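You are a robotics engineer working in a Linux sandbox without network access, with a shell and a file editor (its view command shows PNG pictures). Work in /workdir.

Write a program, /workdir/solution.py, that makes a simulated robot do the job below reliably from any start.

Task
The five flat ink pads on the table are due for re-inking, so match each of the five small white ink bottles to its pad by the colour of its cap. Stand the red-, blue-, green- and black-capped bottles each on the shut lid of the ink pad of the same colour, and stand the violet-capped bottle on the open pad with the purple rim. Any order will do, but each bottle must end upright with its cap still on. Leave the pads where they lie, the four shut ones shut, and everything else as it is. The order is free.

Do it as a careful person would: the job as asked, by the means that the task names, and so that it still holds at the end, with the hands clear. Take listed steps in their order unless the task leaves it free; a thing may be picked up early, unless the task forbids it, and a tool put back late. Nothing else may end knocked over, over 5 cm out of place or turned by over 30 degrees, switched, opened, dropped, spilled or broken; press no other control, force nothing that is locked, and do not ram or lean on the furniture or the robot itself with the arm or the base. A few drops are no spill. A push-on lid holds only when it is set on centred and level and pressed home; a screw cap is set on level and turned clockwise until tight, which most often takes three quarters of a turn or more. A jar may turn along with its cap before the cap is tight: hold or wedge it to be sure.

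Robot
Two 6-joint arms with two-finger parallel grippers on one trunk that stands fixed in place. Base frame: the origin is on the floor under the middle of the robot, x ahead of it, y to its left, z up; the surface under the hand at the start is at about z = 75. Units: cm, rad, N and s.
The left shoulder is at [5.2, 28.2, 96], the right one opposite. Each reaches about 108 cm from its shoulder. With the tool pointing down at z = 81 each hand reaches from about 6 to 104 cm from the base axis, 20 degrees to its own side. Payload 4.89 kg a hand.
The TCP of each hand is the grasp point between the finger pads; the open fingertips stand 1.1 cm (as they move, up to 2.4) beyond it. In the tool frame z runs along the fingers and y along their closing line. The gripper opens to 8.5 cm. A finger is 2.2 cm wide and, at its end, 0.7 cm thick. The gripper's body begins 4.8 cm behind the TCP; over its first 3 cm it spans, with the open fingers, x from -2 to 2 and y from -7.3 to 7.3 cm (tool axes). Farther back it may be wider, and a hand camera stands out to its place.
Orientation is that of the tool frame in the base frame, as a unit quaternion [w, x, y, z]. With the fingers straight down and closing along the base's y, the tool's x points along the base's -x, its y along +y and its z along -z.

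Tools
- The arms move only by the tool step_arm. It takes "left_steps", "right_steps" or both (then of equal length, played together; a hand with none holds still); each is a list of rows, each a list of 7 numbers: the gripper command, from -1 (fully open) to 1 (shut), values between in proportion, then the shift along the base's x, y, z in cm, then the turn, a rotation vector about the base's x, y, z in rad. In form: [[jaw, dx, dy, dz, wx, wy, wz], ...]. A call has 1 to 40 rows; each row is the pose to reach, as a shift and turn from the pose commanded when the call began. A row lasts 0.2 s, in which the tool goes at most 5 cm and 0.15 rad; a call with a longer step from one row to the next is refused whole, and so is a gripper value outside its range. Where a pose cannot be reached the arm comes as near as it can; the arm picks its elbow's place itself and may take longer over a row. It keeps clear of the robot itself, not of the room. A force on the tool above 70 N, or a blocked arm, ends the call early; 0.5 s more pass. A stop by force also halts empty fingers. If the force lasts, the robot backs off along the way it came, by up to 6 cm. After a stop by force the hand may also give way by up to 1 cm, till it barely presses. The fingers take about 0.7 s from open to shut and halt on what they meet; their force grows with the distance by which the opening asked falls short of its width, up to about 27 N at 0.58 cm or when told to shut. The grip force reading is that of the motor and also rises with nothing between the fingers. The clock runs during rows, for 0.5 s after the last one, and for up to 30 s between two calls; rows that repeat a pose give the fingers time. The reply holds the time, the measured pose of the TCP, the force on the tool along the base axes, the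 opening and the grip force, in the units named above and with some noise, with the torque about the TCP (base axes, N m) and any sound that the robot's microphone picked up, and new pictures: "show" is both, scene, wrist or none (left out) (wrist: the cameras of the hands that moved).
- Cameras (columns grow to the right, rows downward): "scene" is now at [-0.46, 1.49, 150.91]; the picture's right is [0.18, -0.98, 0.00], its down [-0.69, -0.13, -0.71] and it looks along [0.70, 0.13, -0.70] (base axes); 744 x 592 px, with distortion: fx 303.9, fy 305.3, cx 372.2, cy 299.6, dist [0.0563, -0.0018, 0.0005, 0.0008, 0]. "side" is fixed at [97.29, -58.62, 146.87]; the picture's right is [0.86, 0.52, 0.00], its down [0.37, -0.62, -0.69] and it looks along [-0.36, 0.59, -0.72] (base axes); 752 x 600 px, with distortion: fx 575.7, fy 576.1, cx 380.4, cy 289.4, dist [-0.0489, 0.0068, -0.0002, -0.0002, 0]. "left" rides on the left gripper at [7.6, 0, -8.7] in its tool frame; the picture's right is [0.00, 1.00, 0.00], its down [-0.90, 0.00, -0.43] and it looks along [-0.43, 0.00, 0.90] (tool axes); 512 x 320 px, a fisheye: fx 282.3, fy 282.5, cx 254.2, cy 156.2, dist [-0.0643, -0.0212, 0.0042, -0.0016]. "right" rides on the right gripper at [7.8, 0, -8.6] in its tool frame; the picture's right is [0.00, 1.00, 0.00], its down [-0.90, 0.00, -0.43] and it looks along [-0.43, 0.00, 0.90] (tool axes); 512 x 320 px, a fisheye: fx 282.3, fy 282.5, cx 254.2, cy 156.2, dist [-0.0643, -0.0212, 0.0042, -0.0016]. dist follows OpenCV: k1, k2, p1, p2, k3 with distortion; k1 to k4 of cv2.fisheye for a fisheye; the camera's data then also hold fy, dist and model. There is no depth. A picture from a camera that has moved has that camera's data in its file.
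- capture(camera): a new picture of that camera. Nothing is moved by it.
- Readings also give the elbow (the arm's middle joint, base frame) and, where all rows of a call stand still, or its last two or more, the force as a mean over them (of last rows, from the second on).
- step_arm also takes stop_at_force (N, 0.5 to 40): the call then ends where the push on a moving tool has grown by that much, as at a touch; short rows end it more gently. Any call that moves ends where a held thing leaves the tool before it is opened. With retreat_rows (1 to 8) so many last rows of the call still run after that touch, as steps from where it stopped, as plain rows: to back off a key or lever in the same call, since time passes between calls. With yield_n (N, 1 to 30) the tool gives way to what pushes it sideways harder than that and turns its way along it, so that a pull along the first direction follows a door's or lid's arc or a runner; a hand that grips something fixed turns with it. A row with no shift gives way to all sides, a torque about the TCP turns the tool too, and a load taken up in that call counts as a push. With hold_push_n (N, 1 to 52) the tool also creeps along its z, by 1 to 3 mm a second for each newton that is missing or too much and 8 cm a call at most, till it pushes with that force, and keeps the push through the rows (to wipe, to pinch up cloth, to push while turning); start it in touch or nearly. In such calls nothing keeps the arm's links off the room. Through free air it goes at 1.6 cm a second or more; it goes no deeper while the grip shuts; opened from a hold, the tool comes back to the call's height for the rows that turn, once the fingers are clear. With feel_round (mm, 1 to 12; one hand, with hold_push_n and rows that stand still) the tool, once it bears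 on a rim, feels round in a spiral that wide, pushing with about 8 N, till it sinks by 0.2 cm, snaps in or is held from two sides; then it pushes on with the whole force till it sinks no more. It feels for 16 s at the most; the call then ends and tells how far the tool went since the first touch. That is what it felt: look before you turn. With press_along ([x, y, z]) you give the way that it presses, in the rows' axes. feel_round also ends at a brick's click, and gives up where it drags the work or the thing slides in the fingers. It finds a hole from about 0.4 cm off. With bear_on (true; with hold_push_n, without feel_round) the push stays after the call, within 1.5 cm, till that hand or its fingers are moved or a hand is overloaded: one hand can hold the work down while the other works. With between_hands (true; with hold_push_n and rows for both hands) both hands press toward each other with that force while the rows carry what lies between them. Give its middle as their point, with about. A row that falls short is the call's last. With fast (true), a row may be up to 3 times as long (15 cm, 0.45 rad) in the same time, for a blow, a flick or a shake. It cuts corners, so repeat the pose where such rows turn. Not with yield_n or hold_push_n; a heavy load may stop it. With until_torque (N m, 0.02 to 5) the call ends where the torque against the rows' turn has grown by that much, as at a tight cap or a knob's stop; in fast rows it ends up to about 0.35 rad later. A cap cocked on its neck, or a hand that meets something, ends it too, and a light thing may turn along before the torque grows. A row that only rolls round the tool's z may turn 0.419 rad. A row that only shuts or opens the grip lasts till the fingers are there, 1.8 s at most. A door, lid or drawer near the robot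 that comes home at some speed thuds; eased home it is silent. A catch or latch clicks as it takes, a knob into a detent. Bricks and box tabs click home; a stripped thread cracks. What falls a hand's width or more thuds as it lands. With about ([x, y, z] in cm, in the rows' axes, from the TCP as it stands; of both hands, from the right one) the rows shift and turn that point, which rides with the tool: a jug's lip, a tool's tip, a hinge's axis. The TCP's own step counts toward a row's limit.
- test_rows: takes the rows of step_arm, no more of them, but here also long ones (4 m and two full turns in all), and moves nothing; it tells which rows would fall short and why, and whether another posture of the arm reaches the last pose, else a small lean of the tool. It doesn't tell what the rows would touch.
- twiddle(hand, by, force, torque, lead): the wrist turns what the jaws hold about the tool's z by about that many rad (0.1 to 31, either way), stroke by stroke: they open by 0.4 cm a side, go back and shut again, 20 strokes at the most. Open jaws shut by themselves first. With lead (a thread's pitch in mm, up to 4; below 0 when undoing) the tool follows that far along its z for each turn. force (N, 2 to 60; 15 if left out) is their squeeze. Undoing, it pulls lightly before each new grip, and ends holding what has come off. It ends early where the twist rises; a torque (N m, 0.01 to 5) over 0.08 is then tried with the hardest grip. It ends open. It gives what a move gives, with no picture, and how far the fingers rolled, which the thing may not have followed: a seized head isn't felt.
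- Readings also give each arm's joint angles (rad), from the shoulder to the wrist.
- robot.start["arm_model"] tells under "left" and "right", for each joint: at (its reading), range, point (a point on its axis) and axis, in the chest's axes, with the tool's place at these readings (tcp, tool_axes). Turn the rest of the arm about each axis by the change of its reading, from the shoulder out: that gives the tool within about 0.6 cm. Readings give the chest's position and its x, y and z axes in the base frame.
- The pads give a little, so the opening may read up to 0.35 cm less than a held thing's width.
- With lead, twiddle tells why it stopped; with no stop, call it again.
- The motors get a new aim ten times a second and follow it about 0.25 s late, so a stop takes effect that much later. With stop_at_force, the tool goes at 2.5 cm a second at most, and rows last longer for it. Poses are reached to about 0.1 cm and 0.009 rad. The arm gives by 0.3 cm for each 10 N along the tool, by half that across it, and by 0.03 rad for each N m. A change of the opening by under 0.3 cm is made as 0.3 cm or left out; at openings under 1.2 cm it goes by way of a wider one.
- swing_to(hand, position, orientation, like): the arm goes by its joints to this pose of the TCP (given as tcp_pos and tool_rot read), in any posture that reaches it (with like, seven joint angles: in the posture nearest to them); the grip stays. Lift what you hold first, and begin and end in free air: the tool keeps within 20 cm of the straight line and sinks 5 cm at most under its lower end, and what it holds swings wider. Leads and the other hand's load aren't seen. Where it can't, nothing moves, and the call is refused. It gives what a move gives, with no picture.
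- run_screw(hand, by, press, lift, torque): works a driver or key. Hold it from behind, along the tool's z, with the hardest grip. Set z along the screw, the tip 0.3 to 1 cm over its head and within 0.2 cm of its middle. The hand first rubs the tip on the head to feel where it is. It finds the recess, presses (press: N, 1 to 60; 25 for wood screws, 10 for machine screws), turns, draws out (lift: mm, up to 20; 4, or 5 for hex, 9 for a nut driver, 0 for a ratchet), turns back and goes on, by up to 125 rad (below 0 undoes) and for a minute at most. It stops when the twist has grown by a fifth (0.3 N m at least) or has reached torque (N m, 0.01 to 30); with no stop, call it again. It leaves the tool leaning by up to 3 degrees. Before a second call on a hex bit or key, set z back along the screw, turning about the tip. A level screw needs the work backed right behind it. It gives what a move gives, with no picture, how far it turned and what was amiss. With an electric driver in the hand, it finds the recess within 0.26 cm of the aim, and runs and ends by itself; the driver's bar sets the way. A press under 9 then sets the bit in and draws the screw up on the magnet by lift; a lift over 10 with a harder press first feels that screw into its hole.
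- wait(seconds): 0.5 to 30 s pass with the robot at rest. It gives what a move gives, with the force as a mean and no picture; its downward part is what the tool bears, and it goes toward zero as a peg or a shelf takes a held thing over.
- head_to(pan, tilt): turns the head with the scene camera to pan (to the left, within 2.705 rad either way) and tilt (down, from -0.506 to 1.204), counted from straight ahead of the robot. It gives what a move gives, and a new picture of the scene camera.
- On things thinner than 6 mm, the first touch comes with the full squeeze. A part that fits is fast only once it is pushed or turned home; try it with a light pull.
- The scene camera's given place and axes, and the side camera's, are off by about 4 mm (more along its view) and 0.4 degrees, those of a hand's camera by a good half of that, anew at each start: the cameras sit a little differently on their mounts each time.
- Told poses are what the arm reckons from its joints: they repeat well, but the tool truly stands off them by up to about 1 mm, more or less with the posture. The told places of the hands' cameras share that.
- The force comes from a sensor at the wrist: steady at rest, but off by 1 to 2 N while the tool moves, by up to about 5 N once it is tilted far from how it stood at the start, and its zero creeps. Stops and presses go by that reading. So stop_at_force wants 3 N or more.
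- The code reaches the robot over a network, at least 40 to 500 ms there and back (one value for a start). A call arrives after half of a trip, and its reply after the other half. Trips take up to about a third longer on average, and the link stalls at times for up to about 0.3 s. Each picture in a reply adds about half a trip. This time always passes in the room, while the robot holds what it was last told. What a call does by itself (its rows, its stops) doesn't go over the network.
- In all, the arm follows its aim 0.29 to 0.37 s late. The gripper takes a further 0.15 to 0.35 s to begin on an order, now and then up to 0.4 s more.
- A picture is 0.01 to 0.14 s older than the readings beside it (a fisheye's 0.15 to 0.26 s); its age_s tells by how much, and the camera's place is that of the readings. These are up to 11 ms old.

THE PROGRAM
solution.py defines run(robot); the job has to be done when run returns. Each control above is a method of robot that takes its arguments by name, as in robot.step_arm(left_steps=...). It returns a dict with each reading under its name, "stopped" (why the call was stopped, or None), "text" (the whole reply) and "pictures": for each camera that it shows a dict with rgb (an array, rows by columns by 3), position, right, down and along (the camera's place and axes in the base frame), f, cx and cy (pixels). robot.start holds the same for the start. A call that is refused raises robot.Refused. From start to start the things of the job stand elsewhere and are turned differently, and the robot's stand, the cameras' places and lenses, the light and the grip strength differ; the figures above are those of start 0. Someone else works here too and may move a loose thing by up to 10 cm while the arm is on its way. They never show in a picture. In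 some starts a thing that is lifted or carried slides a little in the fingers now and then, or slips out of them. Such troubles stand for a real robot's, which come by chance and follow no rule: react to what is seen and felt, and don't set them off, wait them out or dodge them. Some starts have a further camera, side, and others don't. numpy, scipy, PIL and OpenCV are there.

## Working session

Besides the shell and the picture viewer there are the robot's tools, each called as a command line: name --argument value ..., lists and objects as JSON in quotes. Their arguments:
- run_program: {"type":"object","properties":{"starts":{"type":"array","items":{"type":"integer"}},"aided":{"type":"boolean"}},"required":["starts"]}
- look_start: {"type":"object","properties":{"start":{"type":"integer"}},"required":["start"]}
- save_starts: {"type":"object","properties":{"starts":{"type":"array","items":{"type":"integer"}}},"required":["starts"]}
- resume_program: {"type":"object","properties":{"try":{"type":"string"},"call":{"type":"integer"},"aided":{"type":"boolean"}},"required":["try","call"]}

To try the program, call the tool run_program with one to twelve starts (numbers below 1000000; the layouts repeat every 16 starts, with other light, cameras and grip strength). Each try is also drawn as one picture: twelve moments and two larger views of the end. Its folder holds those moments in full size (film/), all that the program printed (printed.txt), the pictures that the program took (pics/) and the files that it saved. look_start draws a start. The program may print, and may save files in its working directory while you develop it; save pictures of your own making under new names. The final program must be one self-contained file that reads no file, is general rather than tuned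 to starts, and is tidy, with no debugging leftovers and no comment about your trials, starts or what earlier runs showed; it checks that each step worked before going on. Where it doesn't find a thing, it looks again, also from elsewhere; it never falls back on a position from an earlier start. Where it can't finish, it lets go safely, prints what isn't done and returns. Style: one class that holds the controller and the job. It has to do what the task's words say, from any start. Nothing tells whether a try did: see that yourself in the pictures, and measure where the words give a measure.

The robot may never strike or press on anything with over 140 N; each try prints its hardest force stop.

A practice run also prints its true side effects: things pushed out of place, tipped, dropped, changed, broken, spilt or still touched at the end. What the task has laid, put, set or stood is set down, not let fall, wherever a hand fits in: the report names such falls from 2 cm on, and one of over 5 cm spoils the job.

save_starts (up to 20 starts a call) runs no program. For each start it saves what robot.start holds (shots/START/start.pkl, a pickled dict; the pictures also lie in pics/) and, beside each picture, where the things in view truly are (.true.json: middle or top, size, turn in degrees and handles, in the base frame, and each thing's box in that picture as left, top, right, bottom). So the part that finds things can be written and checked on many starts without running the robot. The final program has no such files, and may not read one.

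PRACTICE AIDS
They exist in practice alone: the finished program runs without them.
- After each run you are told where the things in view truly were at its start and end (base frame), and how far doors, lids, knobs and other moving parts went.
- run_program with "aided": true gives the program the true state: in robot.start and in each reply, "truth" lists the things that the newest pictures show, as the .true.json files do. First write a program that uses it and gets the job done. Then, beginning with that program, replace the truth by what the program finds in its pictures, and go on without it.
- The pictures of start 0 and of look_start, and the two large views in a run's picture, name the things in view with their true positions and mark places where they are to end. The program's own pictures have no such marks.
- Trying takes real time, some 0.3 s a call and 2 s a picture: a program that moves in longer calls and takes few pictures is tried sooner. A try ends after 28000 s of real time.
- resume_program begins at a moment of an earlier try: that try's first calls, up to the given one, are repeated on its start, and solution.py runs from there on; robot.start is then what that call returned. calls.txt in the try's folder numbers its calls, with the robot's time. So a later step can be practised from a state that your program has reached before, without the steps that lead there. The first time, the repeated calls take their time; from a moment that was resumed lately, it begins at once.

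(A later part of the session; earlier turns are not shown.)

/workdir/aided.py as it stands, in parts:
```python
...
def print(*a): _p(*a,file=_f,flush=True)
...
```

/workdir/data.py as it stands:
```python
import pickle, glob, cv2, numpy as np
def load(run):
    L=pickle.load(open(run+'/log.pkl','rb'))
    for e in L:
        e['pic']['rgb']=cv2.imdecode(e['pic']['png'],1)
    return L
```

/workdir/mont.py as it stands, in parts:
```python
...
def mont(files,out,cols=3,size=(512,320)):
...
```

View /workdir/v/a.png

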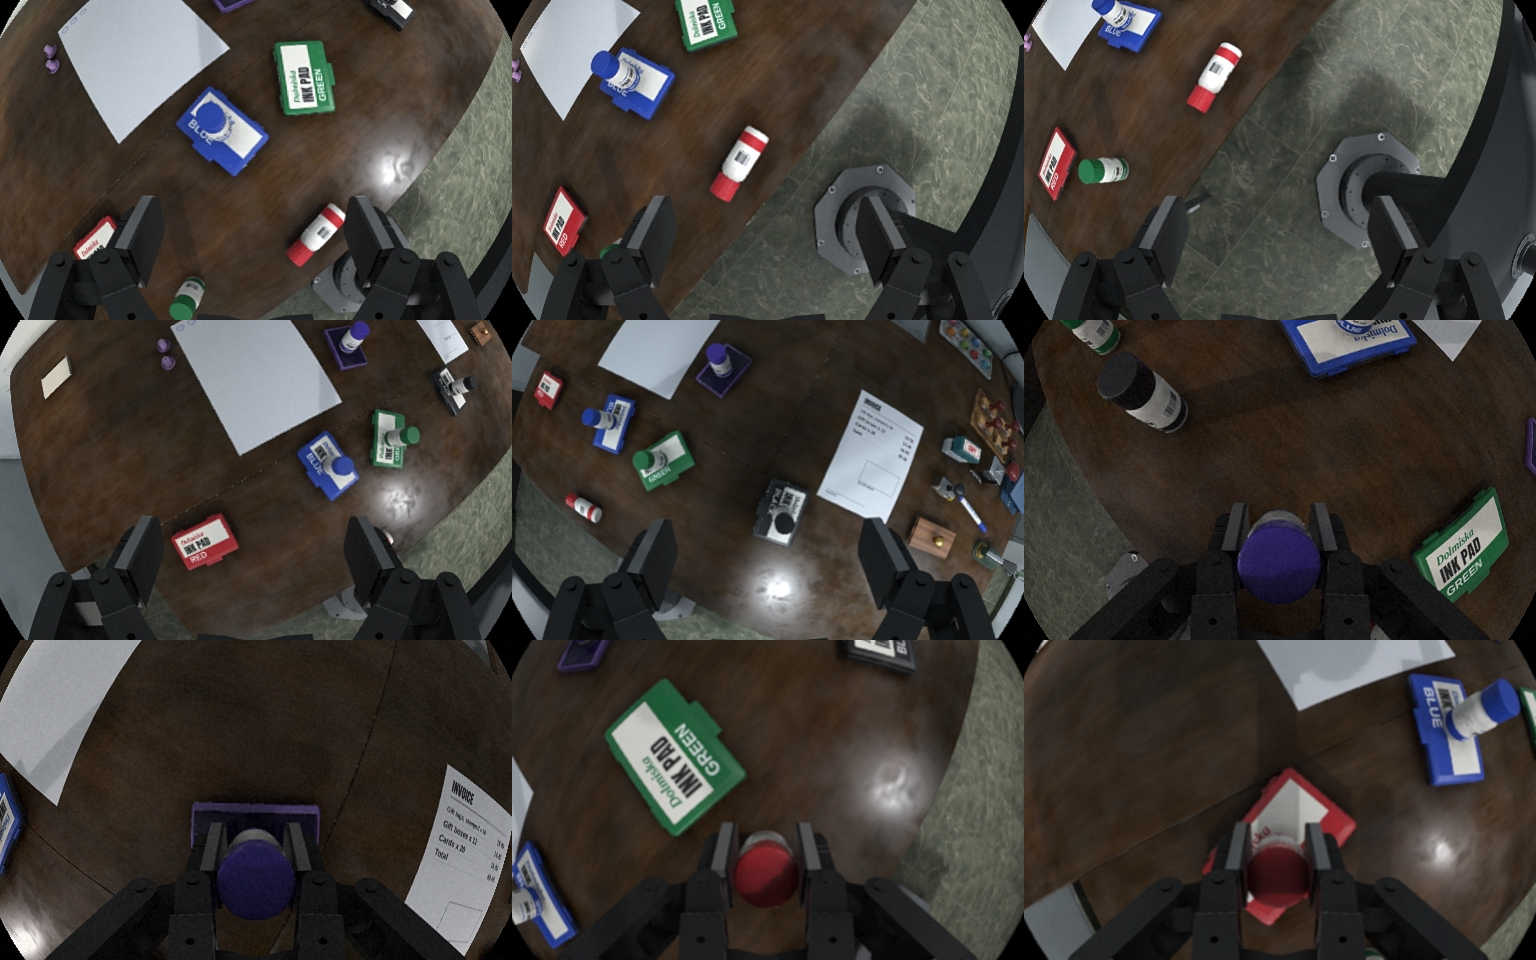

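```bash
cd /workdir; cat > geo.py <<'E'
import numpy as np, cv2
def project(p,X):
    d=X-p['position']; x=d@p['right']; y=d@p['down']; z=d@p['along']
    r=np.hypot(x,y)+1e-9; k=p['dist']
    if p['model']=='fisheye':
        t=np.arctan2(r,z); t2=t*t; s=t*(1+t2*(k[0]+t2*(k[1]+t2*(k[2]+t2*k[3]))))/r
        return np.stack([p['cx']+p['f']*x*s,p['cy']+p['fy']*y*s],-1)
E
cat > tmpl.py <<'E'
from data import *; from geo import *
import glob
acc={}; S=30
gx,gy=np.meshgrid(np.arange(-7,7,1/S),np.arange(5,-5,-1/S))
for run in sorted(glob.glob('runs/00[34]_*')):
    L=load(run)
    for e in L:
        if e['cam'] not in('left','right'): continue
        p=e['pic']
        for k,t in e['P'].items():
            c=np.array(t['centre']); c[2]=76.7 if k!='violet' else 76.3
            if np.linalg.norm(np.array(e['B'][k]['centre'])[:2]-c[:2])<8: continue
            d=c-p['position']; n=np.linalg.norm(d)
            if d[2]/n>-0.8 or n>32: continue
            a=np.radians(t['yaw'])
            X=c+gx[...,None]*[np.cos(a),np.sin(a),0]+gy[...,None]*[-np.sin(a),np.cos(a),0]
            uv=project(p,X).astype(np.float32)
            if uv[...,1].max()>200 or uv[...,1].min()<-10 or uv[...,0].min()<0 or uv[...,0].max()>512: continue
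            acc.setdefault(k,[]).append(cv2.remap(p['rgb'],uv[...,0],uv[...,1],cv2.INTER_LINEAR))
out=[]
for k,v in acc.items():
    print(k,len(v)); m=np.median(v,0); m=(255*(m/m.max())**0.7).astype(np.uint8)[...,::-1].copy()
    for i in range(-7,8): cv2.line(m,(int((i+7)*S),0),(int((i+7)*S),8 if i else 20),(0,255,255))
    for i in range(-5,6): cv2.line(m,(0,int((5-i)*S)),(8 if i else 20,int((5-i)*S)),(0,255,255))
    out.append(m)
out.append(out[0]*0)
cv2.imwrite('v/a.png',np.vstack([np.hstack(out[:3]),np.hstack(out[3:6])]))
# bottle side profile
acc={}
gx,gz=np.meshgrid(np.arange(-3,3,1/S),np.arange(10.5,-1.5,-1/S))
for run in sorted(glob.glob('runs/00[34]_*')):
    L=load(run)
    for e in L:
        if e['cam'] not in('left','right'): continue
        p=e['pic']
        for k,t in e['B'].items():
            if k==e['held'] or t['tilt']>1 or t['centre'][2]>79.5: continue
            c=np.array(t['centre']); d=c-p['position']; n=np.linalg.norm(d)
            if d[2]/n<-0.75 or n>28: continue
            h=d*[1,1,0]; h/=np.linalg.norm(h); s=np.array([h[1],-h[0],0])
            X=c-[0,0,4.2]+gx[...,None]*s+gz[...,None]*[0,0,1]-h*np.sqrt(np.maximum(0,1.45**2-gx**2))[...,None]
            uv=project(p,X).astype(np.float32)
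            if uv[...,1].max()>230 or uv[...,1].min()<-10 or uv[...,0].min()<0 or uv[...,0].max()>512: continue
            acc.setdefault(k,[]).append(cv2.remap(p['rgb'],uv[...,0],uv[...,1],cv2.INTER_LINEAR))
out=[]
for k,v in acc.items():
    print(k,len(v)); m=np.median(v,0); m=(255*(m/m.max())**0.7).astype(np.uint8)[...,::-1].copy()
    for i in range(0,10): cv2.line(m,(0,int((10.5-i)*S)),(8 if i else 20,int((10.5-i)*S)),(0,255,255))
    out.append(m)
cv2.imwrite('v/b.png',cv2.resize(np.hstack(out),None,fx=1.5,fy=1.5))
E
python3 tmpl.py
```

```text
black 13
green 24
red 4Traceback (most recent call last):
  File "/workdir/tmpl.py", line 27, in <module>
    cv2.imwrite('v/a.png',np.vstack([np.hstack(out[:3]),np.hstack(out[3:6])]))
                          ~~~~~~~~~^^^^^^^^^^^^^^^^^^^^^^^^^^^^^^^^^^^^^^^^^^
    return _nx.concatenate(arrs, 0, dtype=dtype, casting=casting)
           ~~~~~~~~~~~~~~~^^^^^^^^^^^^^^^^^^^^^^^^^^^^^^^^^^^^^^^
ValueError: all the input array dimensions except for the concatenation axis must match exactly, but along dimension 1, the array at index 0 has size 1260 and the array at index 1 has size 420
```

View /workdir/v/a.png

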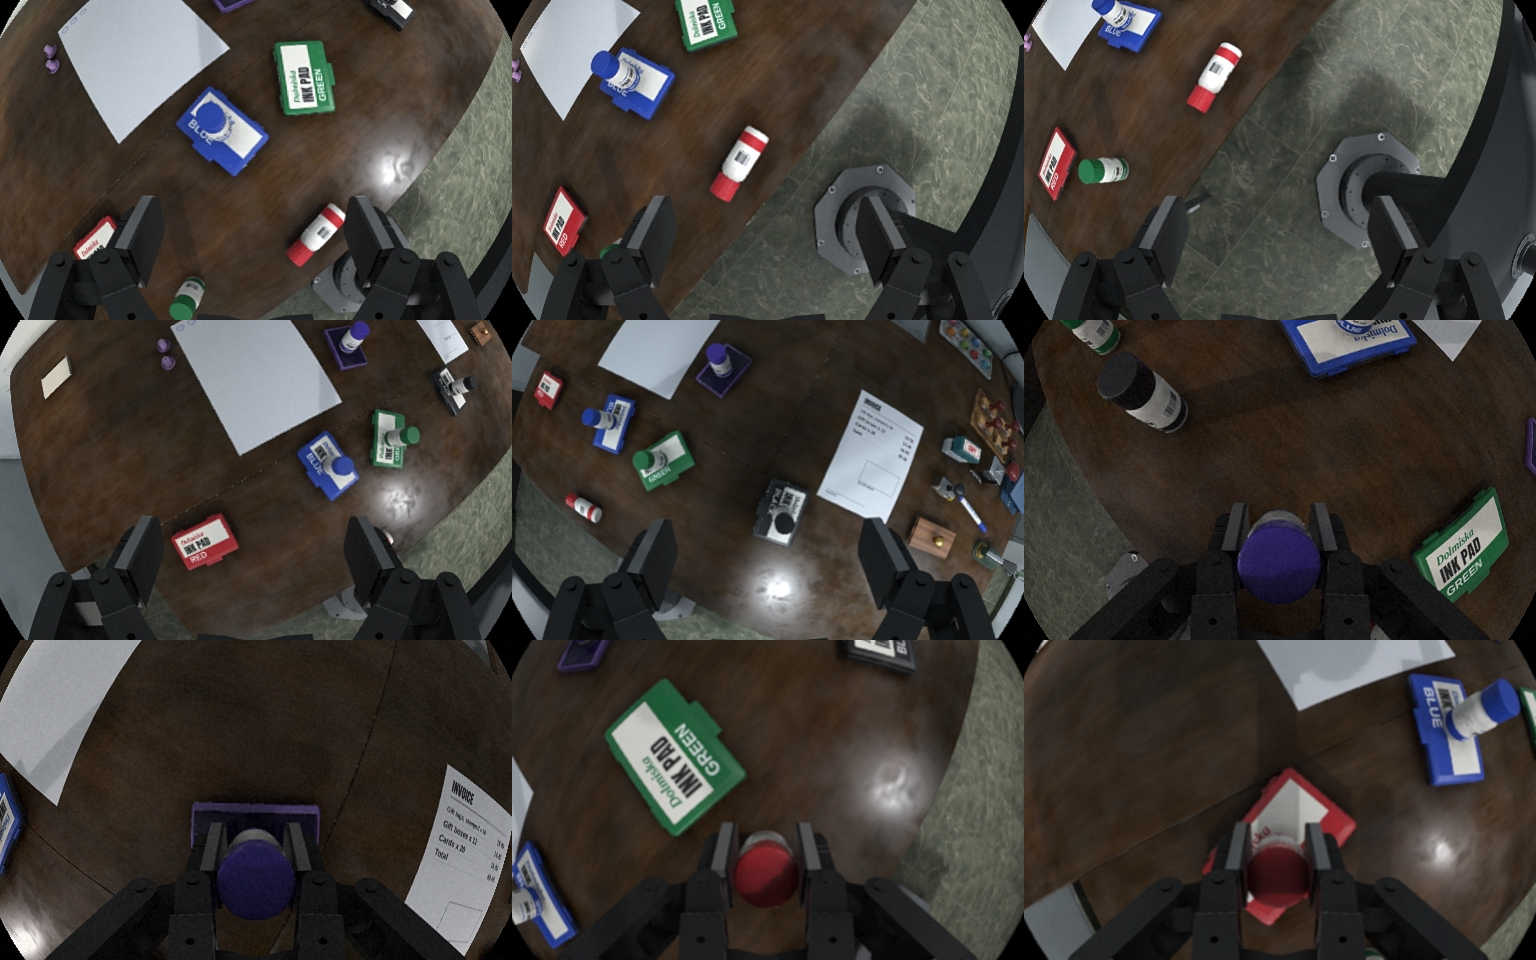

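View /workdir/v/b.png

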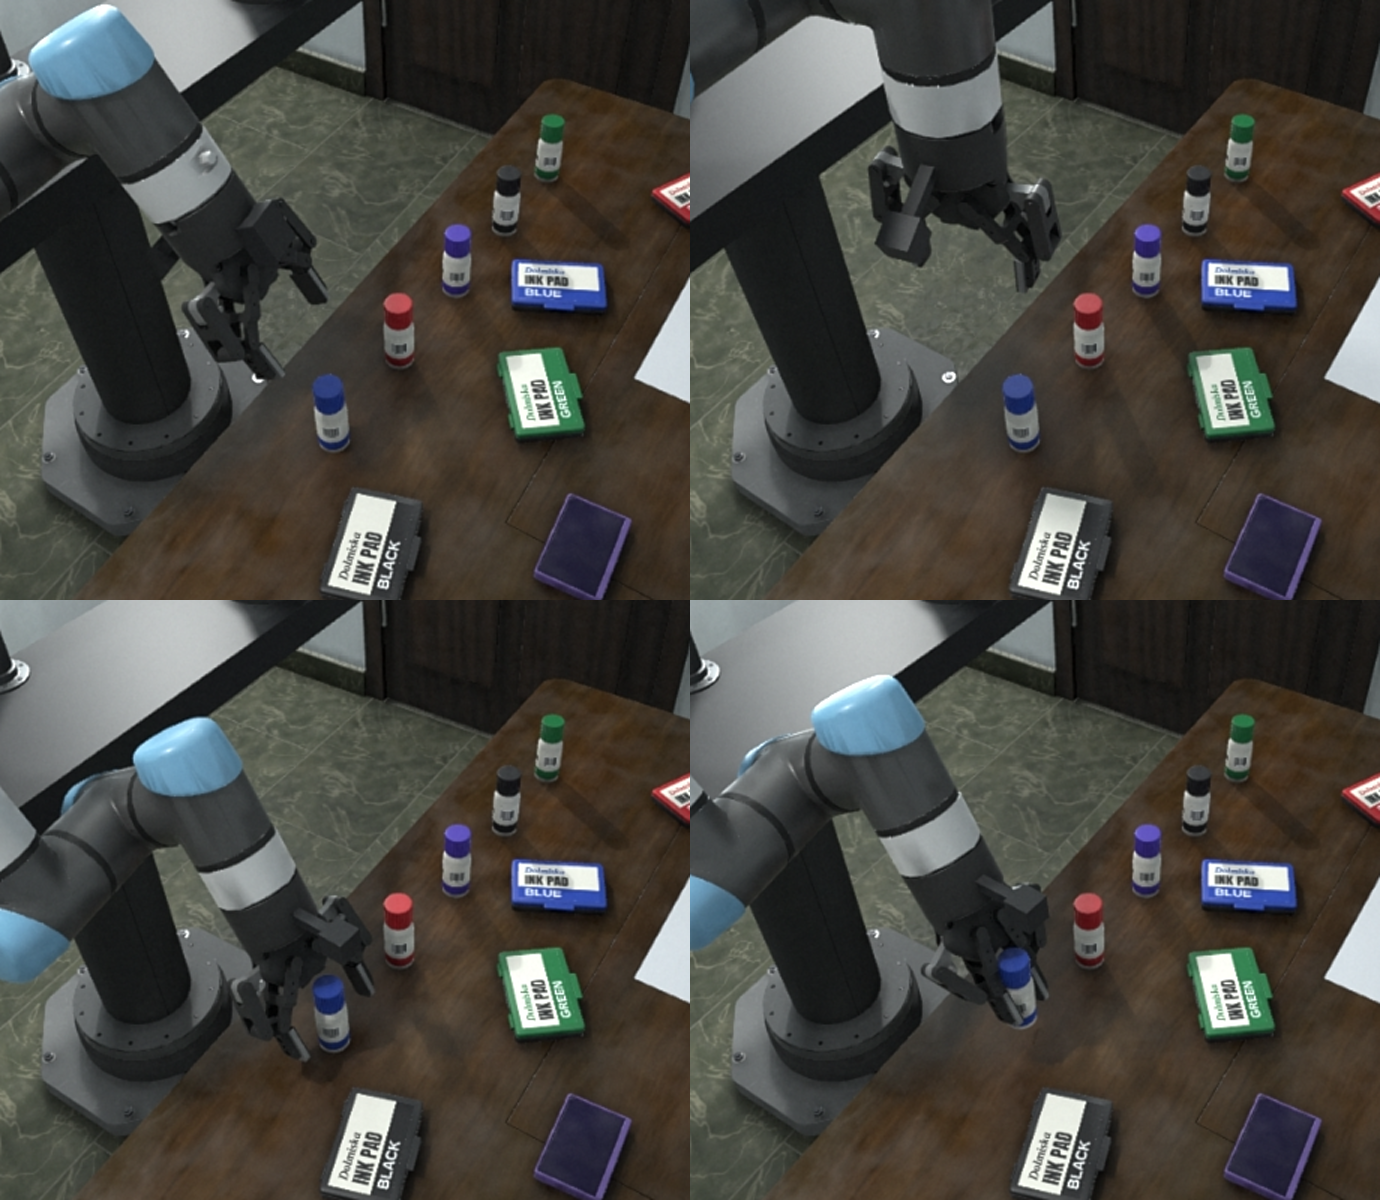

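```bash
cd /workdir; sed -i 's/if d\[2\]\/n>-0.8 or n>32: continue/if d[2]\/n>-0.7 or n>(34 if k in("black","green") else 52): continue/; s/^out.append(out\[0\]\*0)/out+=[out[0]*0]*(6-len(out))/' tmpl.py; sed -i "s#v/a.png#v/pads.png#; s#v/b.png#v/bots.png#" tmpl.py; python3 tmpl.py && python3 -c "
import cv2,numpy as np
a=cv2.imread('v/pads.png');b=cv2.imread('v/bots.png');print(a.shape,b.shape)
W=max(a.shape[1],b.shape[1]);f=lambda i:np.pad(i,((0,0),(0,W-i.shape[1]),(0,0)))
cv2.imwrite('v/c.png',np.vstack([f(a),f(b)]))"
```

```text
violet 15
blue 16
red 23
black 16
green 50Traceback (most recent call last):
  File "/workdir/tmpl.py", line 50, in <module>
    cv2.imwrite('v/bots.png',cv2.resize(np.hstack(out),None,fx=1.5,fy=1.5))
                                        ~~~~~~~~~^^^^^
    return _nx.concatenate(arrs, 1, dtype=dtype, casting=casting)
           ~~~~~~~~~~~~~~~^^^^^^^^^^^^^^^^^^^^^^^^^^^^^^^^^^^^^^^
ValueError: need at least one array to concatenate
```

```bash
cd /workdir; sed -i 's/if d\[2\]\/n<-0.75 or n>28: continue/if d[2]\/n<-0.83 or n>34: continue/; s/uv\[...,1\].max()>230 or uv\[...,1\].min()<-10 or uv\[...,0\].min()<0 or uv\[...,0\].max()>512/uv[...,1].max()>250 or uv[...,1].min()<-30 or uv[...,0].min()<-20 or uv[...,0].max()>532/' tmpl.py; python3 tmpl.py && python3 -c "
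import cv2,numpy as np
a=cv2.imread('v/pads.png');b=cv2.imread('v/bots.png');print(a.shape,b.shape)
W=max(a.shape[1],b.shape[1]);f=lambda i:np.pad(i,((0,0),(0,W-i.shape[1]),(0,0)))
cv2.imwrite('v/c.png',np.vstack([f(a),f(b)]))"
```

```text
violet 15
blue 16
red 23
black 16
green 50
red 39
violet 30
green 28
black 8
(600, 1260, 3) (540, 1080, 3)
```

View /workdir/v/c.png

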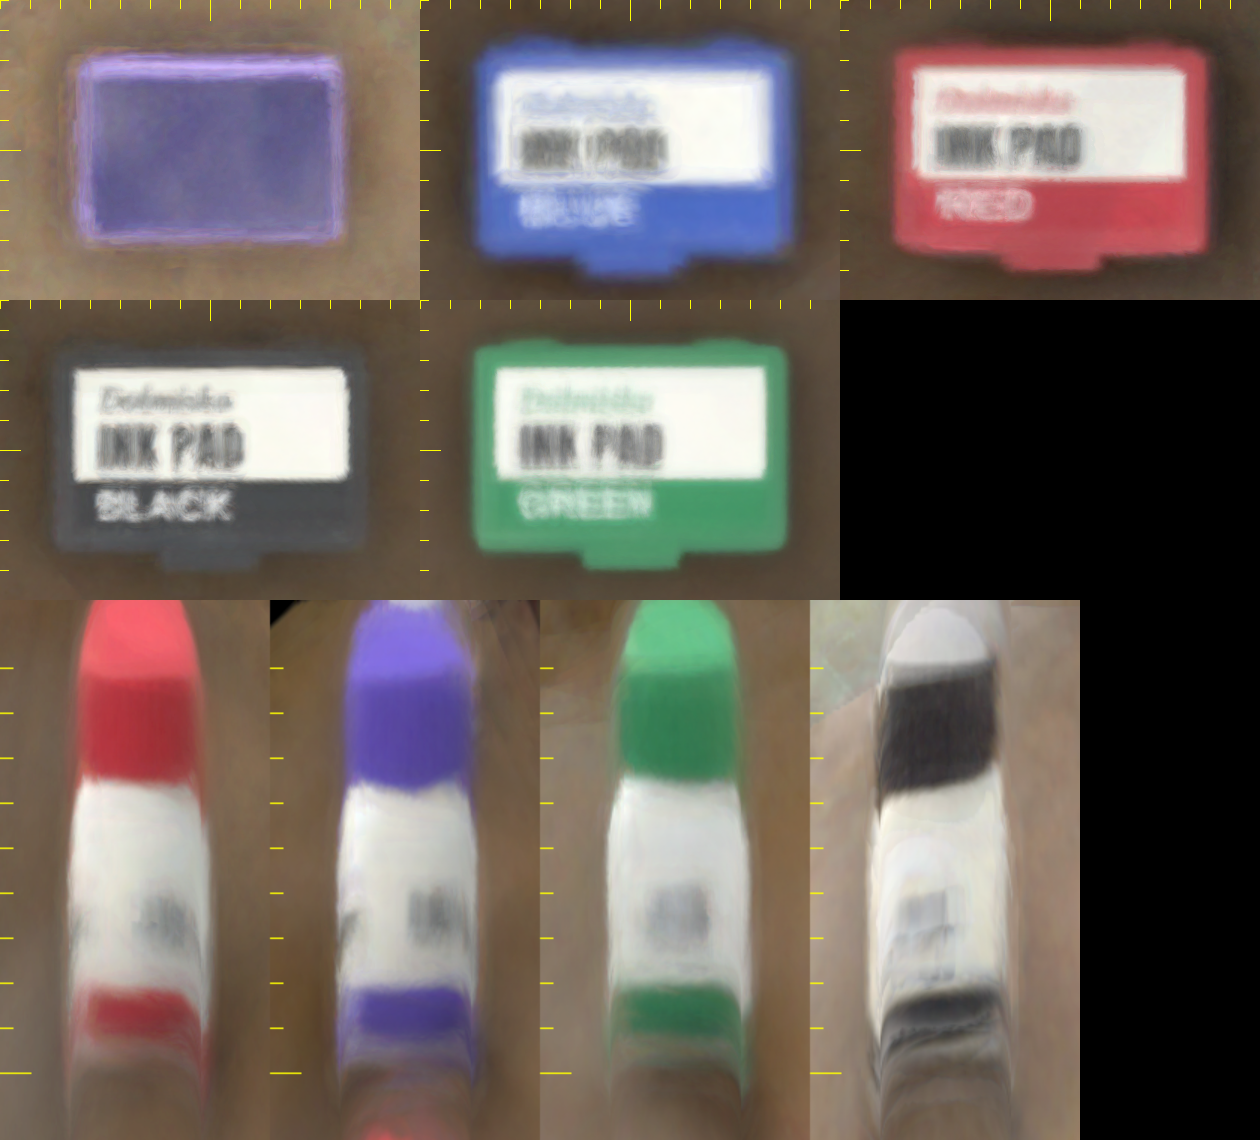

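```bash
cd /workdir; cat > stats.py <<'E'
from data import *; from geo import *
import glob
rng=np.random.default_rng(0)
rows=[]
def samp(p,img,X,closed):
    uv=project(p,X); u,v=uv.T
    ok=(u>3)&(u<508)&(v>3)&(v<(170 if closed else 185))&(((X-p['position'])@p['along'])>0)
    return img[v[ok].round().astype(int),u[ok].round().astype(int)]
for ri,run in enumerate(sorted(glob.glob('runs/00[34]_*'))):
    L=load(run); lab={'left':[],'right':[]}
    for ei,e in enumerate(L):
        if e['cam'] not in('left','right'): continue
        p=e['pic']; img=cv2.GaussianBlur(p['rgb'].astype(np.float32),(0,0),0.8)
        mn=img.min(2); thr=np.percentile(mn,98.5); sel=(mn>=thr); w=np.median(img[sel],0)
        def add(name,X):
            s=samp(p,img,X,e['held'] is not None)
            for c in s: rows.append((name,ri,e['cam'],ei,e['tag'],*c,*w))
            return s
        for k,t in e['P'].items():
            c=np.array(t['centre']); c[2]=76.7 if k!='violet' else 76.3
            if min(np.linalg.norm(np.array(b['centre'])[:2]-c[:2]) for b in e['B'].values())<9: continue
            if np.linalg.norm(c-p['position'])>55: continue
            a=np.radians(t['yaw']); A=np.array([[np.cos(a),np.sin(a),0],[-np.sin(a),np.cos(a),0]])
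            if k=='violet': add('felt',c+rng.uniform([-3,-2],[3,2],(6,2))@A)
            else:
                s=add('label',c+rng.uniform([2,-0.2],[3.7,2],(4,2))@A); add('lid_'+k,c+rng.uniform([1.8,-2.6],[4.3,-1.7],(4,2))@A)
                if len(s): lab[e['cam']].append(np.median(s[:,1]))
            q=c+rng.uniform([-8,-6],[8,6],(12,2))@A; q[:,2]=75; r=np.abs((q-c)@A.T); q=q[(r[:,0]>6.8)|(r[:,1]>5.2)]
            add('table',q)
        for k,t in e['B'].items():
            if k==e['held'] or t['tilt']>1: continue
            c=np.array(t['centre'])-[0,0,4.2]; d=c+[0,0,6]-p['position']; n=np.linalg.norm(d)
            if n>50: continue
            add('top_'+k,c+np.c_[rng.uniform(-.6,.6,(3,2)),np.full(3,8.8)])
            if d[2]/n>-0.88:
                h=d*[1,1,0]; h/=np.linalg.norm(h); s=np.array([h[1],-h[0],0]); x=rng.uniform(-.8,.8,(3,1))
                S=c+x*s-h*np.sqrt(2.1-x*x)
                add('side_'+k,S+[0,0,7.6]); add('body',S+[0,0,5.0])
    print(run,{c:np.percentile(v,[5,25,50,75,95]).round() for c,v in lab.items()})
pickle.dump(rows,open('rows.pkl','wb'))
E
python3 stats.py; python3 - <<'E'
import pickle, numpy as np
R=pickle.load(open('/workdir/rows.pkl','rb'))
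name=np.array([r[0] for r in R]); V=np.array([r[5:] for r in R],float); key=[(r[1],r[2]) for r in R]
W={}
for r in R:
    if r[4]=='survey': W[(r[1],r[2])]=r[8:]
print({k:np.round(v).astype(int).tolist() for k,v in W.items()})
Ws=np.array([W[k] for k in key])
c=V[:,:3]/Ws+0.03
u=np.log(c[:,0]/c[:,1]); v=np.log(c[:,2]/c[:,1]); l=np.log(c.mean(1))
for n in sorted(set(name)):
    m=name==n; print(f'{n:12s}{m.sum():6d}',*[np.percentile(x[m],[2,16,50,84,98]).round(2) for x in(u,v,l)])
E
```

```text
runs/003_start0 {'left': array([134., 154., 178., 187., 199.]), 'right': array([188., 204., 210., 216., 226.])}
runs/003_start1 {'left': array([163., 166., 190., 196., 198.]), 'right': array([163., 187., 189., 203., 227.])}
runs/003_start2 {'left': array([141., 156., 168., 175., 184.]), 'right': array([184., 192., 202., 209., 217.])}
runs/003_start3 {'left': array([173., 194., 200., 205., 217.]), 'right': array([180., 204., 208., 217., 222.])}
runs/004_start10 {'left': array([ 79., 138., 169., 198., 219.]), 'right': array([159., 189., 192., 198., 206.])}
runs/004_start11 {'left': array([168., 182., 186., 191., 224.]), 'right': array([125., 180., 202., 215., 222.])}
runs/004_start12 {'left': array([155., 171., 196., 214., 218.]), 'right': array([157., 178., 188., 194., 201.])}
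runs/004_start13 {'left': array([165., 176., 181., 188., 202.]), 'right': array([150., 161., 176., 185., 195.])}
runs/004_start14 {'left': array([127., 189., 198., 211., 220.]), 'right': array([188., 219., 229., 235., 240.])}
runs/004_start15 {'left': array([ 85., 190., 200., 224., 247.]), 'right': array([169., 213., 219., 223., 239.])}
runs/004_start4 {'left': array([145., 178., 187., 190., 204.]), 'right': array([143., 173., 191., 214., 236.])}
runs/004_start5 {'left': array([166., 172., 177., 205., 215.]), 'right': array([176., 196., 219., 230., 233.])}
runs/004_start6 {'left': array([201., 212., 228., 244., 252.]), 'right': array([140., 158., 169., 182., 196.])}
runs/004_start7 {'left': array([164., 176., 186., 214., 230.]), 'right': array([157., 202., 212., 222., 232.])}
runs/004_start8 {'left': array([172., 201., 211., 228., 240.]), 'right': array([193., 200., 205., 215., 221.])}
runs/004_start9 {'left': array([165., 175., 194., 197., 199.]), 'right': array([172., 189., 196., 203., 220.])}
{(0, 'right'): [218, 205, 199], (0, 'left'): [148, 150, 147], (1, 'right'): [200, 200, 204], (1, 'left'): [163, 162, 162], (2, 'right'): [211, 209, 217], (2, 'left'): [146, 148, 150], (3, 'right'): [176, 182, 174], (3, 'left'): [185, 189, 183], (4, 'right'): [180, 176, 166], (4, 'left'): [179, 182, 171], (5, 'right'): [187, 187, 193], (5, 'left'): [176, 177, 181], (6, 'right'): [176, 177, 175], (6, 'left'): [165, 162, 153], (7, 'right'): [182, 186, 183], (7, 'left'): [157, 165, 166], (8, 'right'): [219, 227, 233], (8, 'left'): [208, 205, 201], (9, 'right'): [193, 205, 210], (9, 'left'): [185, 188, 181], (10, 'right'): [204, 211, 217], (10, 'left'): [178, 176, 173], (11, 'right'): [198, 210, 218], (11, 'left'): [166, 168, 170], (12, 'right'): [179, 178, 179], (12, 'left'): [195, 200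, 205], (13, 'right'): [190, 197, 204], (13, 'left'): [169, 173, 172], (14, 'right'): [197, 209, 219], (14, 'left'): [196, 200, 202], (15, 'right'): [193, 194, 188], (15, 'left'): [181, 187, 181]}
body          2086 [-0.01 -0.    0.01  0.02  0.05] [-0.07 -0.06 -0.04 -0.02  0.03] [-0.69 -0.55 -0.38 -0.06  0.17]
felt           352 [-0.    0.02  0.05  0.08  0.14] [0.28 0.34 0.4  0.46 0.54] [-1.95 -1.78 -1.63 -1.48 -1.34]
label         1602 [-0.05 -0.    0.01  0.02  0.04] [-0.07 -0.06 -0.05 -0.03  0.  ] [-0.39 -0.07  0.05  0.16  0.28]
lid_black      263 [-0.05 -0.02 -0.01  0.01  0.04] [-0.04  0.    0.02  0.04  0.06] [-1.8  -1.58 -1.49 -1.36 -1.04]
lid_blue       106 [-0.45 -0.43 -0.37 -0.32 -0.21] [0.61 0.73 0.79 0.83 0.87] [-0.92 -0.85 -0.79 -0.73 -0.59]
lid_green      960 [-1.09 -1.03 -0.96 -0.73 -0.18] [-0.54 -0.51 -0.48 -0.4  -0.11] [-1.32 -1.11 -0.99 -0.84 -0.4 ]
lid_red        334 [-0.03  1.12  1.26  1.33  1.38] [-0.03  0.09  0.13  0.16  0.6 ] [-1.36 -1.06 -0.88 -0.78 -0.16]
side_black     377 [-0.05 -0.01  0.03  0.08  0.13] [-0.06 -0.01  0.03  0.06  0.14] [-3.48 -2.39 -2.15 -1.89 -1.47]
side_blue      415 [-0.57 -0.52 -0.46 -0.36 -0.08] [0.42 0.77 0.84 0.87 0.9 ] [-1.57 -1.32 -1.02 -0.82 -0.73]
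side_green     297 [-1.17 -1.07 -0.97 -0.74 -0.05] [-0.63 -0.57 -0.53 -0.48 -0.1 ] [-1.85 -1.76 -1.64 -1.41 -0.44]
side_red       367 [0.79 1.3  1.45 1.54 1.64] [-0.03  0.09  0.15  0.2   0.25] [-1.65 -1.51 -1.34 -1.17 -0.7 ]
side_violet    253 [0.1  0.21 0.26 0.28 0.31] [0.46 0.91 1.   1.05 1.1 ] [-1.5  -1.36 -1.21 -1.01 -0.74]
table         1519 [-0.15  0.18  0.23  0.28  0.35] [-0.45 -0.35 -0.26 -0.2   0.08] [-1.93 -1.65 -1.47 -1.28 -0.7 ]
top_black      448 [-0.06 -0.03 -0.01  0.01  0.12] [-0.09 -0.    0.02  0.04  0.07] [-1.84 -1.62 -1.45 -1.07 -0.78]
top_blue       513 [-0.43 -0.39 -0.35 -0.29  0.08] [0.09 0.7  0.74 0.78 0.83] [-1.51 -1.07 -0.86 -0.7  -0.57]
top_green      383 [-0.95 -0.9  -0.83 -0.67 -0.31] [-0.52 -0.48 -0.44 -0.38 -0.31] [-1.37 -1.16 -0.99 -0.87 -0.73]
top_red        521 [0.9  1.02 1.17 1.27 1.35] [-0.04  0.08  0.11  0.14  0.17] [-1.14 -0.91 -0.8  -0.67 -0.55]
top_violet     404 [0.06 0.14 0.19 0.23 0.25] [0.33 0.75 0.89 0.95 1.  ] [-1.21 -1.01 -0.81 -0.65 -0.35]
```

```bash
cd /workdir; cat > part_head.py <<'E'
"""Stand each of five ink bottles on the ink pad that has the colour of its cap.

Things are found in the hand cameras' pictures by fitting their coloured surfaces.
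A thing's pose is [x, y, z, yaw, tilt] of its middle.  A hand's pose is
[x, y, z, turn, lean]: the fingers always close along a level line, `turn` is the angle
between the camera's side of the hand and the direction away from the arm's base, and
`lean` tips the fingers toward the camera's side.  Units: cm, rad, N.
"""
from itertools import product
from types import SimpleNamespace

import cv2
import numpy as np
from scipy.sparse.csgraph import dijkstra
from scipy.spatial.transform import Rotation

COLOURS = ("violet", "blue", "green", "red", "black")
HUES = {"red": 6.0, "violet": 77.0, "blue": 117.0, "green": -152.0}
WHITE, INK, PRINT = range(3)

TABLE = 75.0
AREA = ((36.0, 114.0), (-62.0, 62.0))
BOTTLE_RADIUS, BOTTLE_HALF = 1.5, 4.4
BOTTLE_BANDS = ((0.0, 0.8, WHITE), (0.8, 1.9, INK), (1.9, 6.2, WHITE), (6.2, 8.8, INK))
CAP_RADIUS = 1.38
SHUT_PAD, OPEN_PAD = (5.2, 3.4, 0.85), (4.3, 3.0, 0.65)
UP = np.array([0.0, 0.0, 1.0])
E
cat > part_see.py <<'E'
    # ------------------------------------------------------------------ shapes

    @staticmethod
    def surface(rows):
        """Sample points (place, normal, area, paint, part), in an order that mixes the parts."""
        rows = np.random.default_rng(0).permutation(np.array(rows, np.float32))
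        return SimpleNamespace(points=rows[:, :3].T, normals=rows[:, 3:6].T, area=rows[:, 6],
                               paint=rows[:, 7].astype(int), part=rows[:, 8].astype(int))

    @classmethod
    def bottle_surface(cls):
        rows, around = [], 24
        for low, high, paint in BOTTLE_BANDS:
            radius = CAP_RADIUS if high == BOTTLE_BANDS[-1][1] else BOTTLE_RADIUS
            rings = round((high - low) / 0.35)
            step = (high - low) / rings
            for ring, k in product(range(rings), range(around)):
                angle = 2 * np.pi * (k + 0.38 * ring) / around
                x, y, z = np.cos(angle), np.sin(angle), low + (ring + 0.5) * step - BOTTLE_HALF
                rows.append([radius * x, radius * y, z, x, y, 0,
                             step * 2 * np.pi * radius / around, paint, paint])
        for end, radius, paint in ((1, CAP_RADIUS, INK), (-1, BOTTLE_RADIUS, WHITE)):
            for k in range(80):
                r, angle = radius * np.sqrt((k + 0.5) / 80), 2.39996 * k
                rows.append([r * np.cos(angle), r * np.sin(angle), end * BOTTLE_HALF, 0, 0, end,
                             np.pi * radius ** 2 / 80, paint, paint])
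        return cls.surface(rows)

    @classmethod
    def pad_surface(cls, half, labelled):
        rows, step = [], 0.4
        for x, y in product(*(np.arange(step / 2 - h, h, step) for h in half[:2])):
            paint, part = INK, int(x > 0)
            if labelled:
                if -3.8 < x < 1.1 and (1.0 < y < 2.2 or -2.4 < y < -1.0):
                    continue
                if -3.8 < x < 1.1 and -0.6 < y < 0.9:
                    paint, part = PRINT, 3
                elif abs(x) < 4.45 and -1.0 < y < 2.75:
                    paint, part = WHITE, 2
                else:
                    part = int(y > -1.0)
            rows.append([x, y, half[2], 0, 0, 1, step ** 2, paint, part])
        return cls.surface(rows)

    @staticmethod
    def half_size(colour):
        return np.array(OPEN_PAD if colour == "violet" else SHUT_PAD)

    @staticmethod
    def frames(poses):
        """The axes (as columns) of things at these poses."""
        poses = np.asarray(poses)
        (cy, ct), (sy, st) = (np.moveaxis(f(poses[..., 3:5]), -1, 0) for f in (np.cos, np.sin))
        return np.stack([cy * ct, -sy, cy * st, sy * ct, cy, sy * st, -st, 0 * st, ct],
                        -1).reshape(*poses.shape[:-1], 3, 3)

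    def pad_distance(self, colour, xy):
        """How far these places lie outside a pad's outline (below zero: inside)."""
        pad = self.pads[colour]
        over = np.abs((xy - pad[:2]) @ self.frames(pad)[:2, :2]) - self.half_size(colour)[:2]
        return np.linalg.norm(np.maximum(over, 0), axis=-1) + np.minimum(over.max(-1), 0)

    def ground(self, xy):
        """The height of what a bottle would rest on at these places."""
        height = np.full(np.shape(xy)[:-1], TABLE)
        for colour in self.pads:
            top = TABLE + 2 * self.half_size(colour)[2]
            height = np.where(self.pad_distance(colour, xy) < 0, top, height)
        return height

    # ------------------------------------------------------------------ pictures

    @staticmethod
    def ramp(value, zero, one):
        return np.clip((value - zero) / (one - zero), 0, 1)

    @staticmethod
    def pixels(view, x, y, z):
        """Column and row of points that are given in a fisheye camera's axes."""
        r = np.sqrt(x * x + y * y) + 1e-6
        angle = np.minimum(np.arctan2(r, z), 1.3)
        square = angle * angle
        k1, k2, k3, k4 = view.dist
        scale = angle * (1 + square * (k1 + square * (k2 + square * (k3 + square * k4)))) / r
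        return view.cx + view.fx * x * scale, view.cy + view.fy * y * scale

    def blot(self, view, mask, points, value=1):
        """Fill the outline of a convex body in a picture-sized mask."""
        local = (np.reshape(points, (-1, 3)) - view.place) @ view.axes.T
        if local[:, 2].min() > 0.5:
            outline = np.column_stack(self.pixels(view, *local.T)).round().astype(np.int32)
            cv2.fillConvexPoly(mask, cv2.convexHull(outline), value)

    def blot_bottle(self, view, mask, pose):
        ring = np.linspace(0, 2 * np.pi, 12, endpoint=False)
        local = [[1.6 * np.cos(a), 1.6 * np.sin(a), z] for a in ring for z in (-BOTTLE_HALF, BOTTLE_HALF)]
        self.blot(view, mask, pose[:3] + local @ self.frames(pose).T)

    def make_view(self, picture, tcp, tool, opening):
        """A hand camera's picture as maps from -1 (not this paint) to 1 (this paint)."""
        rgb = cv2.GaussianBlur(picture["rgb"].astype(np.float32), (0, 0), 0.8)
        palest = rgb.min(2)
        white = np.median(rgb[palest >= np.percentile(palest, 98.5)], axis=0)
        rgb = rgb / (np.clip(white.mean(), 150, 215) * np.clip(white / white.mean(), 0.93, 1.07)) + 0.03
        redness, blueness = np.log(rgb[..., 0] / rgb[..., 1]), np.log(rgb[..., 2] / rgb[..., 1])
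        light = np.log(rgb.mean(2))
        chroma, hue = np.hypot(redness, blueness), np.degrees(np.arctan2(blueness, redness))

        def hued(centre, width, pale, full):
            off = np.abs((hue - centre + 180) % 360 - 180)
            return self.ramp(off, width + 6, width - 6) * self.ramp(chroma, pale, full)

        pale = self.ramp(light, -1.0, -0.7) * self.ramp(chroma, 0.45, 0.25)
        maps = {colour: hued(centre, 20, 0.3, 0.55) for colour, centre in HUES.items()}
        maps["felt"] = hued(72, 28, 0.1, 0.25)
        maps["black"] = (self.ramp(light, -0.6, -0.9) * self.ramp(redness - blueness, 0.32, 0.14)
                         * self.ramp(chroma, 0.35, 0.2))
        maps["white"] = pale
        nearby = cv2.dilate(light, np.ones((15, 15), np.uint8))
        maps["print"] = cv2.GaussianBlur(self.ramp(nearby - light, 0.1, 0.5), (0, 0), 1.5)
        view = SimpleNamespace(
            place=np.array(picture["position"], np.float32),
            axes=np.array([picture[k] for k in ("right", "down", "along")], np.float32),
            fx=picture["f"], fy=picture["fy"], cx=picture["cx"], cy=picture["cy"],
            dist=[float(k) for k in picture["dist"]],
            maps={name: (2 * m - 1).astype(np.float32) for name, m in maps.items()})
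        hidden = np.ones(light.shape, np.uint8)
        cv2.circle(hidden, (round(view.cx), round(view.cy)), round(0.95 * view.fx), 0, -1)
        hidden[[0, -1]] = hidden[:, [0, -1]] = 1
        for box in self.hand_boxes(opening):
            self.blot(view, hidden, tcp + box @ tool.T)
        view.hidden = hidden
        return view

    @staticmethod
    def fingertip(opening):
        """How far the fingertips stand beyond the TCP."""
        return 2.4 - 1.3 * (opening / 8.5) ** 2

    def hand_boxes(self, opening):
        """Corners of the fingers, their links and the palm, in the tool's axes."""
        tip, gap = self.fingertip(opening), opening / 2

        def slab(x, inner, outer, z):
            return list(product((-x, x), (inner, outer), (z,)))

        finger = slab(1.2, gap - 0.1, gap + 0.9, tip + 0.1) + slab(1.2, gap - 0.1, gap + 1.6, tip - 3.9)
        links = slab(2.0, gap - 0.2, gap + 2.6, tip - 3.7) + slab(2.0, 0.5, 7.3, -6.5)
        boxes = [np.array(box) * [1, side, 1] for box in (finger, links) for side in (1, -1)]
        return boxes + [np.array(slab(2.0, -4, 4, -5.0) + slab(2.0, -4, 4, -7.0))]

    def evidence(self, view, kind, colour):
        """The maps that speak for one thing, less what the other known things hide or explain."""
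        ink = "felt" if (kind, colour) == ("pad", "violet") else colour
        maps = np.stack([view.maps[name] for name in ("white", ink, "print")])
        hidden, explained = view.hidden.copy(), np.zeros(maps.shape, np.uint8)
        own = self.bottles.get(colour) if kind == "bottle" else None
        for other, pose in self.bottles.items():
            if kind == "pad" or other != colour:
                behind = own is not None and (np.linalg.norm(own[:3] - view.place)
                                              < np.linalg.norm(pose[:3] - view.place))
                for mask in explained if behind else [hidden]:
                    self.blot_bottle(view, mask, pose)
        for other, pose in self.pads.items() if kind == "bottle" else ():
            half, frame = self.half_size(other), self.frames(pose)
            body = pose[:3] + np.array(list(product(*zip(-half - 0.3, half + 0.3)))) @ frame.T
            label = pose[:3] + np.array(list(product((-4.6, 4.6), (-1.1, 2.9), half[2:]))) @ frame.T
            if other == colour:
                self.blot(view, explained[INK], body)
            if other != "violet":
                self.blot(view, explained[WHITE], label)
                if other == colour != "black":
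                    self.blot(view, explained[INK], pose[:3] + 0.9 * (label - pose[:3]), 0)
        seen = (1 - hidden).astype(np.float32)
        credit = seen * (1 - explained)
        return SimpleNamespace(view=view, match=maps * seen, gain=np.minimum(maps * seen, credit),
                               seen=seen, credit=credit)

    def sample(self, view, surface, poses, count=None):
        """For each pose and surface point: its area as the camera sees it, and its pixel."""
        poses = np.asarray(poses, np.float32)
        frames = view.axes @ self.frames(poses)
        points = frames @ surface.points[:, :count] + ((poses[:, :3] - view.place) @ view.axes.T)[..., None]
        facing = -(frames @ surface.normals[:, :count] * points).sum(1) / np.sqrt((points * points).sum(1))
        height, width = view.hidden.shape
        u, v = self.pixels(view, points[:, 0], points[:, 1], points[:, 2])
        pixel = np.clip(v + 0.5, 0, height - 1).astype(int) * width + np.clip(u + 0.5, 0, width - 1).astype(int)
        return surface.area[:count] * np.maximum(facing, 0), pixel

    def gain(self, proofs, surface, poses, count=None):
        """The share of a thing's visible surface that the pictures bear out, for each pose."""
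        total = 0
        for proof in proofs:
            weight, pixel = self.sample(proof.view, surface, poses, count)
            value = proof.gain.ravel()[pixel + surface.paint[:count] * proof.seen.size]
            total = total + (weight * value).sum(1) / (weight.sum(1) + 1e-6)
        return total / len(proofs)

    def judge(self, proof, surface, pose):
        """How much of a thing at this pose is in view, and how well it matches."""
        (weight,), (pixel,) = self.sample(proof.view, surface, [pose])
        index = pixel + surface.paint * proof.seen.size
        seen, credit = weight * proof.seen.ravel()[pixel], weight * proof.credit.ravel()[index]
        match, area = weight * proof.match.ravel()[index], weight @ proof.gain.ravel()[index]
        parts = [surface.part == k for k in np.unique(surface.part)]
        parts = [match[p].sum() / seen[p].sum() for p in parts if seen[p].sum() > 0.1 * weight.sum()]
        total = weight.sum() + 1e-6
        return SimpleNamespace(pose=pose, seen=seen.sum() / total, area=area, gain=area / total,
                               fit=area / max(credit.sum(), 0.25 * total), worst=min(parts, default=-1.0),
                               white=seen[surface.paint == WHITE].sum() / total,
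                               range=np.linalg.norm(pose[:3] - proof.view.place))

    def refine(self, proofs, surface, pose, steps):
        """Climb to the best pose nearby; `steps` is zero for what stays as it is."""
        moves = np.array(list(product(*((0, -s, s) if s else (0,) for s in steps))))
        for scale in (1.0, 0.5, 0.25, 0.12):
            for _ in range(5):
                best = self.gain(proofs, surface, pose + scale * moves).argmax()
                if best == 0:
                    break
                pose = pose + scale * moves[best]
        return pose

    def settle(self, proof, kind, colour, pose):
        """Refine a pose in one picture, keeping the thing on what it rests on."""
        surface = self.surfaces[kind, colour]
        standing = kind == "bottle" and pose[4] == 0
        steps = [0.6, 0.6, 0, 0 if standing else 0.12, 0]
        pose = self.refine([proof], surface, pose, steps)
        if standing and abs(self.ground(pose[:2]) + BOTTLE_HALF - pose[2]) > 0.1:
            pose = np.array([*pose[:2], self.ground(pose[:2]) + BOTTLE_HALF, 0, 0])
            pose = self.refine([proof], surface, pose, steps)
        return self.judge(proof, surface, pose)

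    def search(self, proof, kind, colour):
        """Fits of a thing at the most promising places of the whole picture."""
        view, surface = proof.view, self.surfaces[kind, colour]
        grid = np.stack(np.meshgrid(*(np.arange(*span, 1.0) for span in AREA)), -1).reshape(-1, 2)
        cue = np.clip(proof.gain[WHITE if colour == "black" else INK], 0, 1)
        cue = cv2.blur(cue, (3, 3)) > 0.5
        if not cue.any():
            return []
        gap = cv2.distanceTransform((~cue).astype(np.uint8), cv2.DIST_L2, 3)
        if kind == "pad":
            families = [(TABLE + self.half_size(colour)[2], 0, 16 if colour == "violet" else 32)]
        else:
            floor = self.ground(grid)
            families = [(floor + BOTTLE_HALF, 0, 1), (floor + BOTTLE_RADIUS, np.pi / 2, 20)]
        fits = []
        for height, tilt, turns in families:
            places = np.column_stack([grid, np.broadcast_to(height, len(grid))])
            local = (places - view.place) @ view.axes.T
            u, v = (p.round().astype(int) for p in self.pixels(view, *local.T))
            distance = np.linalg.norm(local, axis=1)
            near = (u >= 0) & (u < gap.shape[1]) & (v >= 0) & (v < gap.shape[0]) & (distance < 75)
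            near[near] = gap[v[near], u[near]] < 3.0 * view.fx / distance[near]
            if not near.any():
                continue
            step = 2 * np.pi / (32 if kind == "pad" else turns)
            poses = np.vstack([np.column_stack([places[near], np.tile([k * step, tilt], (near.sum(), 1))])
                               for k in range(turns)])
            for count, keep in ((24, 3000), (120, 200), (None, 200)):
                poses = poses[np.argsort(-self.gain([proof], surface, poses, count))[:keep]]
            for _ in range(3):
                if len(poses):
                    fits.append(self.settle(proof, kind, colour, poses[0]))
                    poses = poses[np.linalg.norm(poses[:, :2] - poses[0, :2], axis=1) > 3]
        return fits
E
cat > mk_see.py <<'E'
src=open('/workdir/part_head.py').read()+'''
class Job:
    def __init__(self):
        self.pads,self.bottles={},{}
        bottle=self.bottle_surface()
        self.surfaces={("bottle",c):bottle for c in COLOURS}
        self.surfaces.update({("pad",c):self.pad_surface(self.half_size(c),c!="violet") for c in COLOURS})
'''+open('/workdir/part_see.py').read()
exec(compile(src,'see','exec'))
def truth_poses(e):
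    P={k:np.array([*t['centre'][:2],TABLE+Job.half_size(k)[2],np.radians(t['yaw']),0]) for k,t in e['P'].items()}
    B={}
    caps=[np.array(t['centre']) for t in e['truth'] if t['name']=='ink bottle cap']
    for k,t in e['B'].items():
        c=np.array(t['centre'])
        if t['tilt']<10: B[k]=np.array([*c[:2],c[2]+0.2,0,0])
        else:
            cc=[q for q in caps if np.linalg.norm(q-c)<4]
            a=(cc[0]-c) if cc else np.array([np.cos(np.radians(t['yaw']-90)),np.sin(np.radians(t['yaw']-90)),0]); a/=np.linalg.norm(a)
            B[k]=np.array([*(c+0.2*a),np.arctan2(a[1],a[0]),np.arccos(a[2])])
    return P,B
def view_of(J,e):
    return J.make_view(e['pic'],np.array(e['tcp']),Rotation.from_quat(np.roll(e['rot'],-1)).as_matrix(),e['width'])
E
cat > t1.py <<'E'
from mk_see import *; from data import *; from mont import mont
J=Job(); ims=[]
for run,idx in(('runs/004_start8',(0,3,9,18)),('runs/003_start2',(1,16,17,20))):
    L=[e for e in load(run) if e['cam']!='scene']
    for i in idx:
        e=L[i]; v=view_of(J,e)
        col={'red':(0,0,255),'green':(0,200,0),'blue':(255,80,0),'violet':(255,0,160),'felt':(90,0,60),'black':(80,80,80),'white':(255,255,255)}
        m=sum(((v.maps[k]+1)/2)[...,None]*np.array(c) for k,c in col.items()); m=np.clip(m,0,255).astype(np.uint8)
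        im=e['pic']['rgb'][...,::-1].copy()
        cs,_=cv2.findContours(v.hidden,cv2.RETR_LIST,cv2.CHAIN_APPROX_NONE); cv2.drawContours(im,cs,-1,(0,255,255),1)
        ims+=[im,m]
mont(ims,'v/a.png',4,(448,280))
E
python3 t1.py
```

```text
(no output)
```

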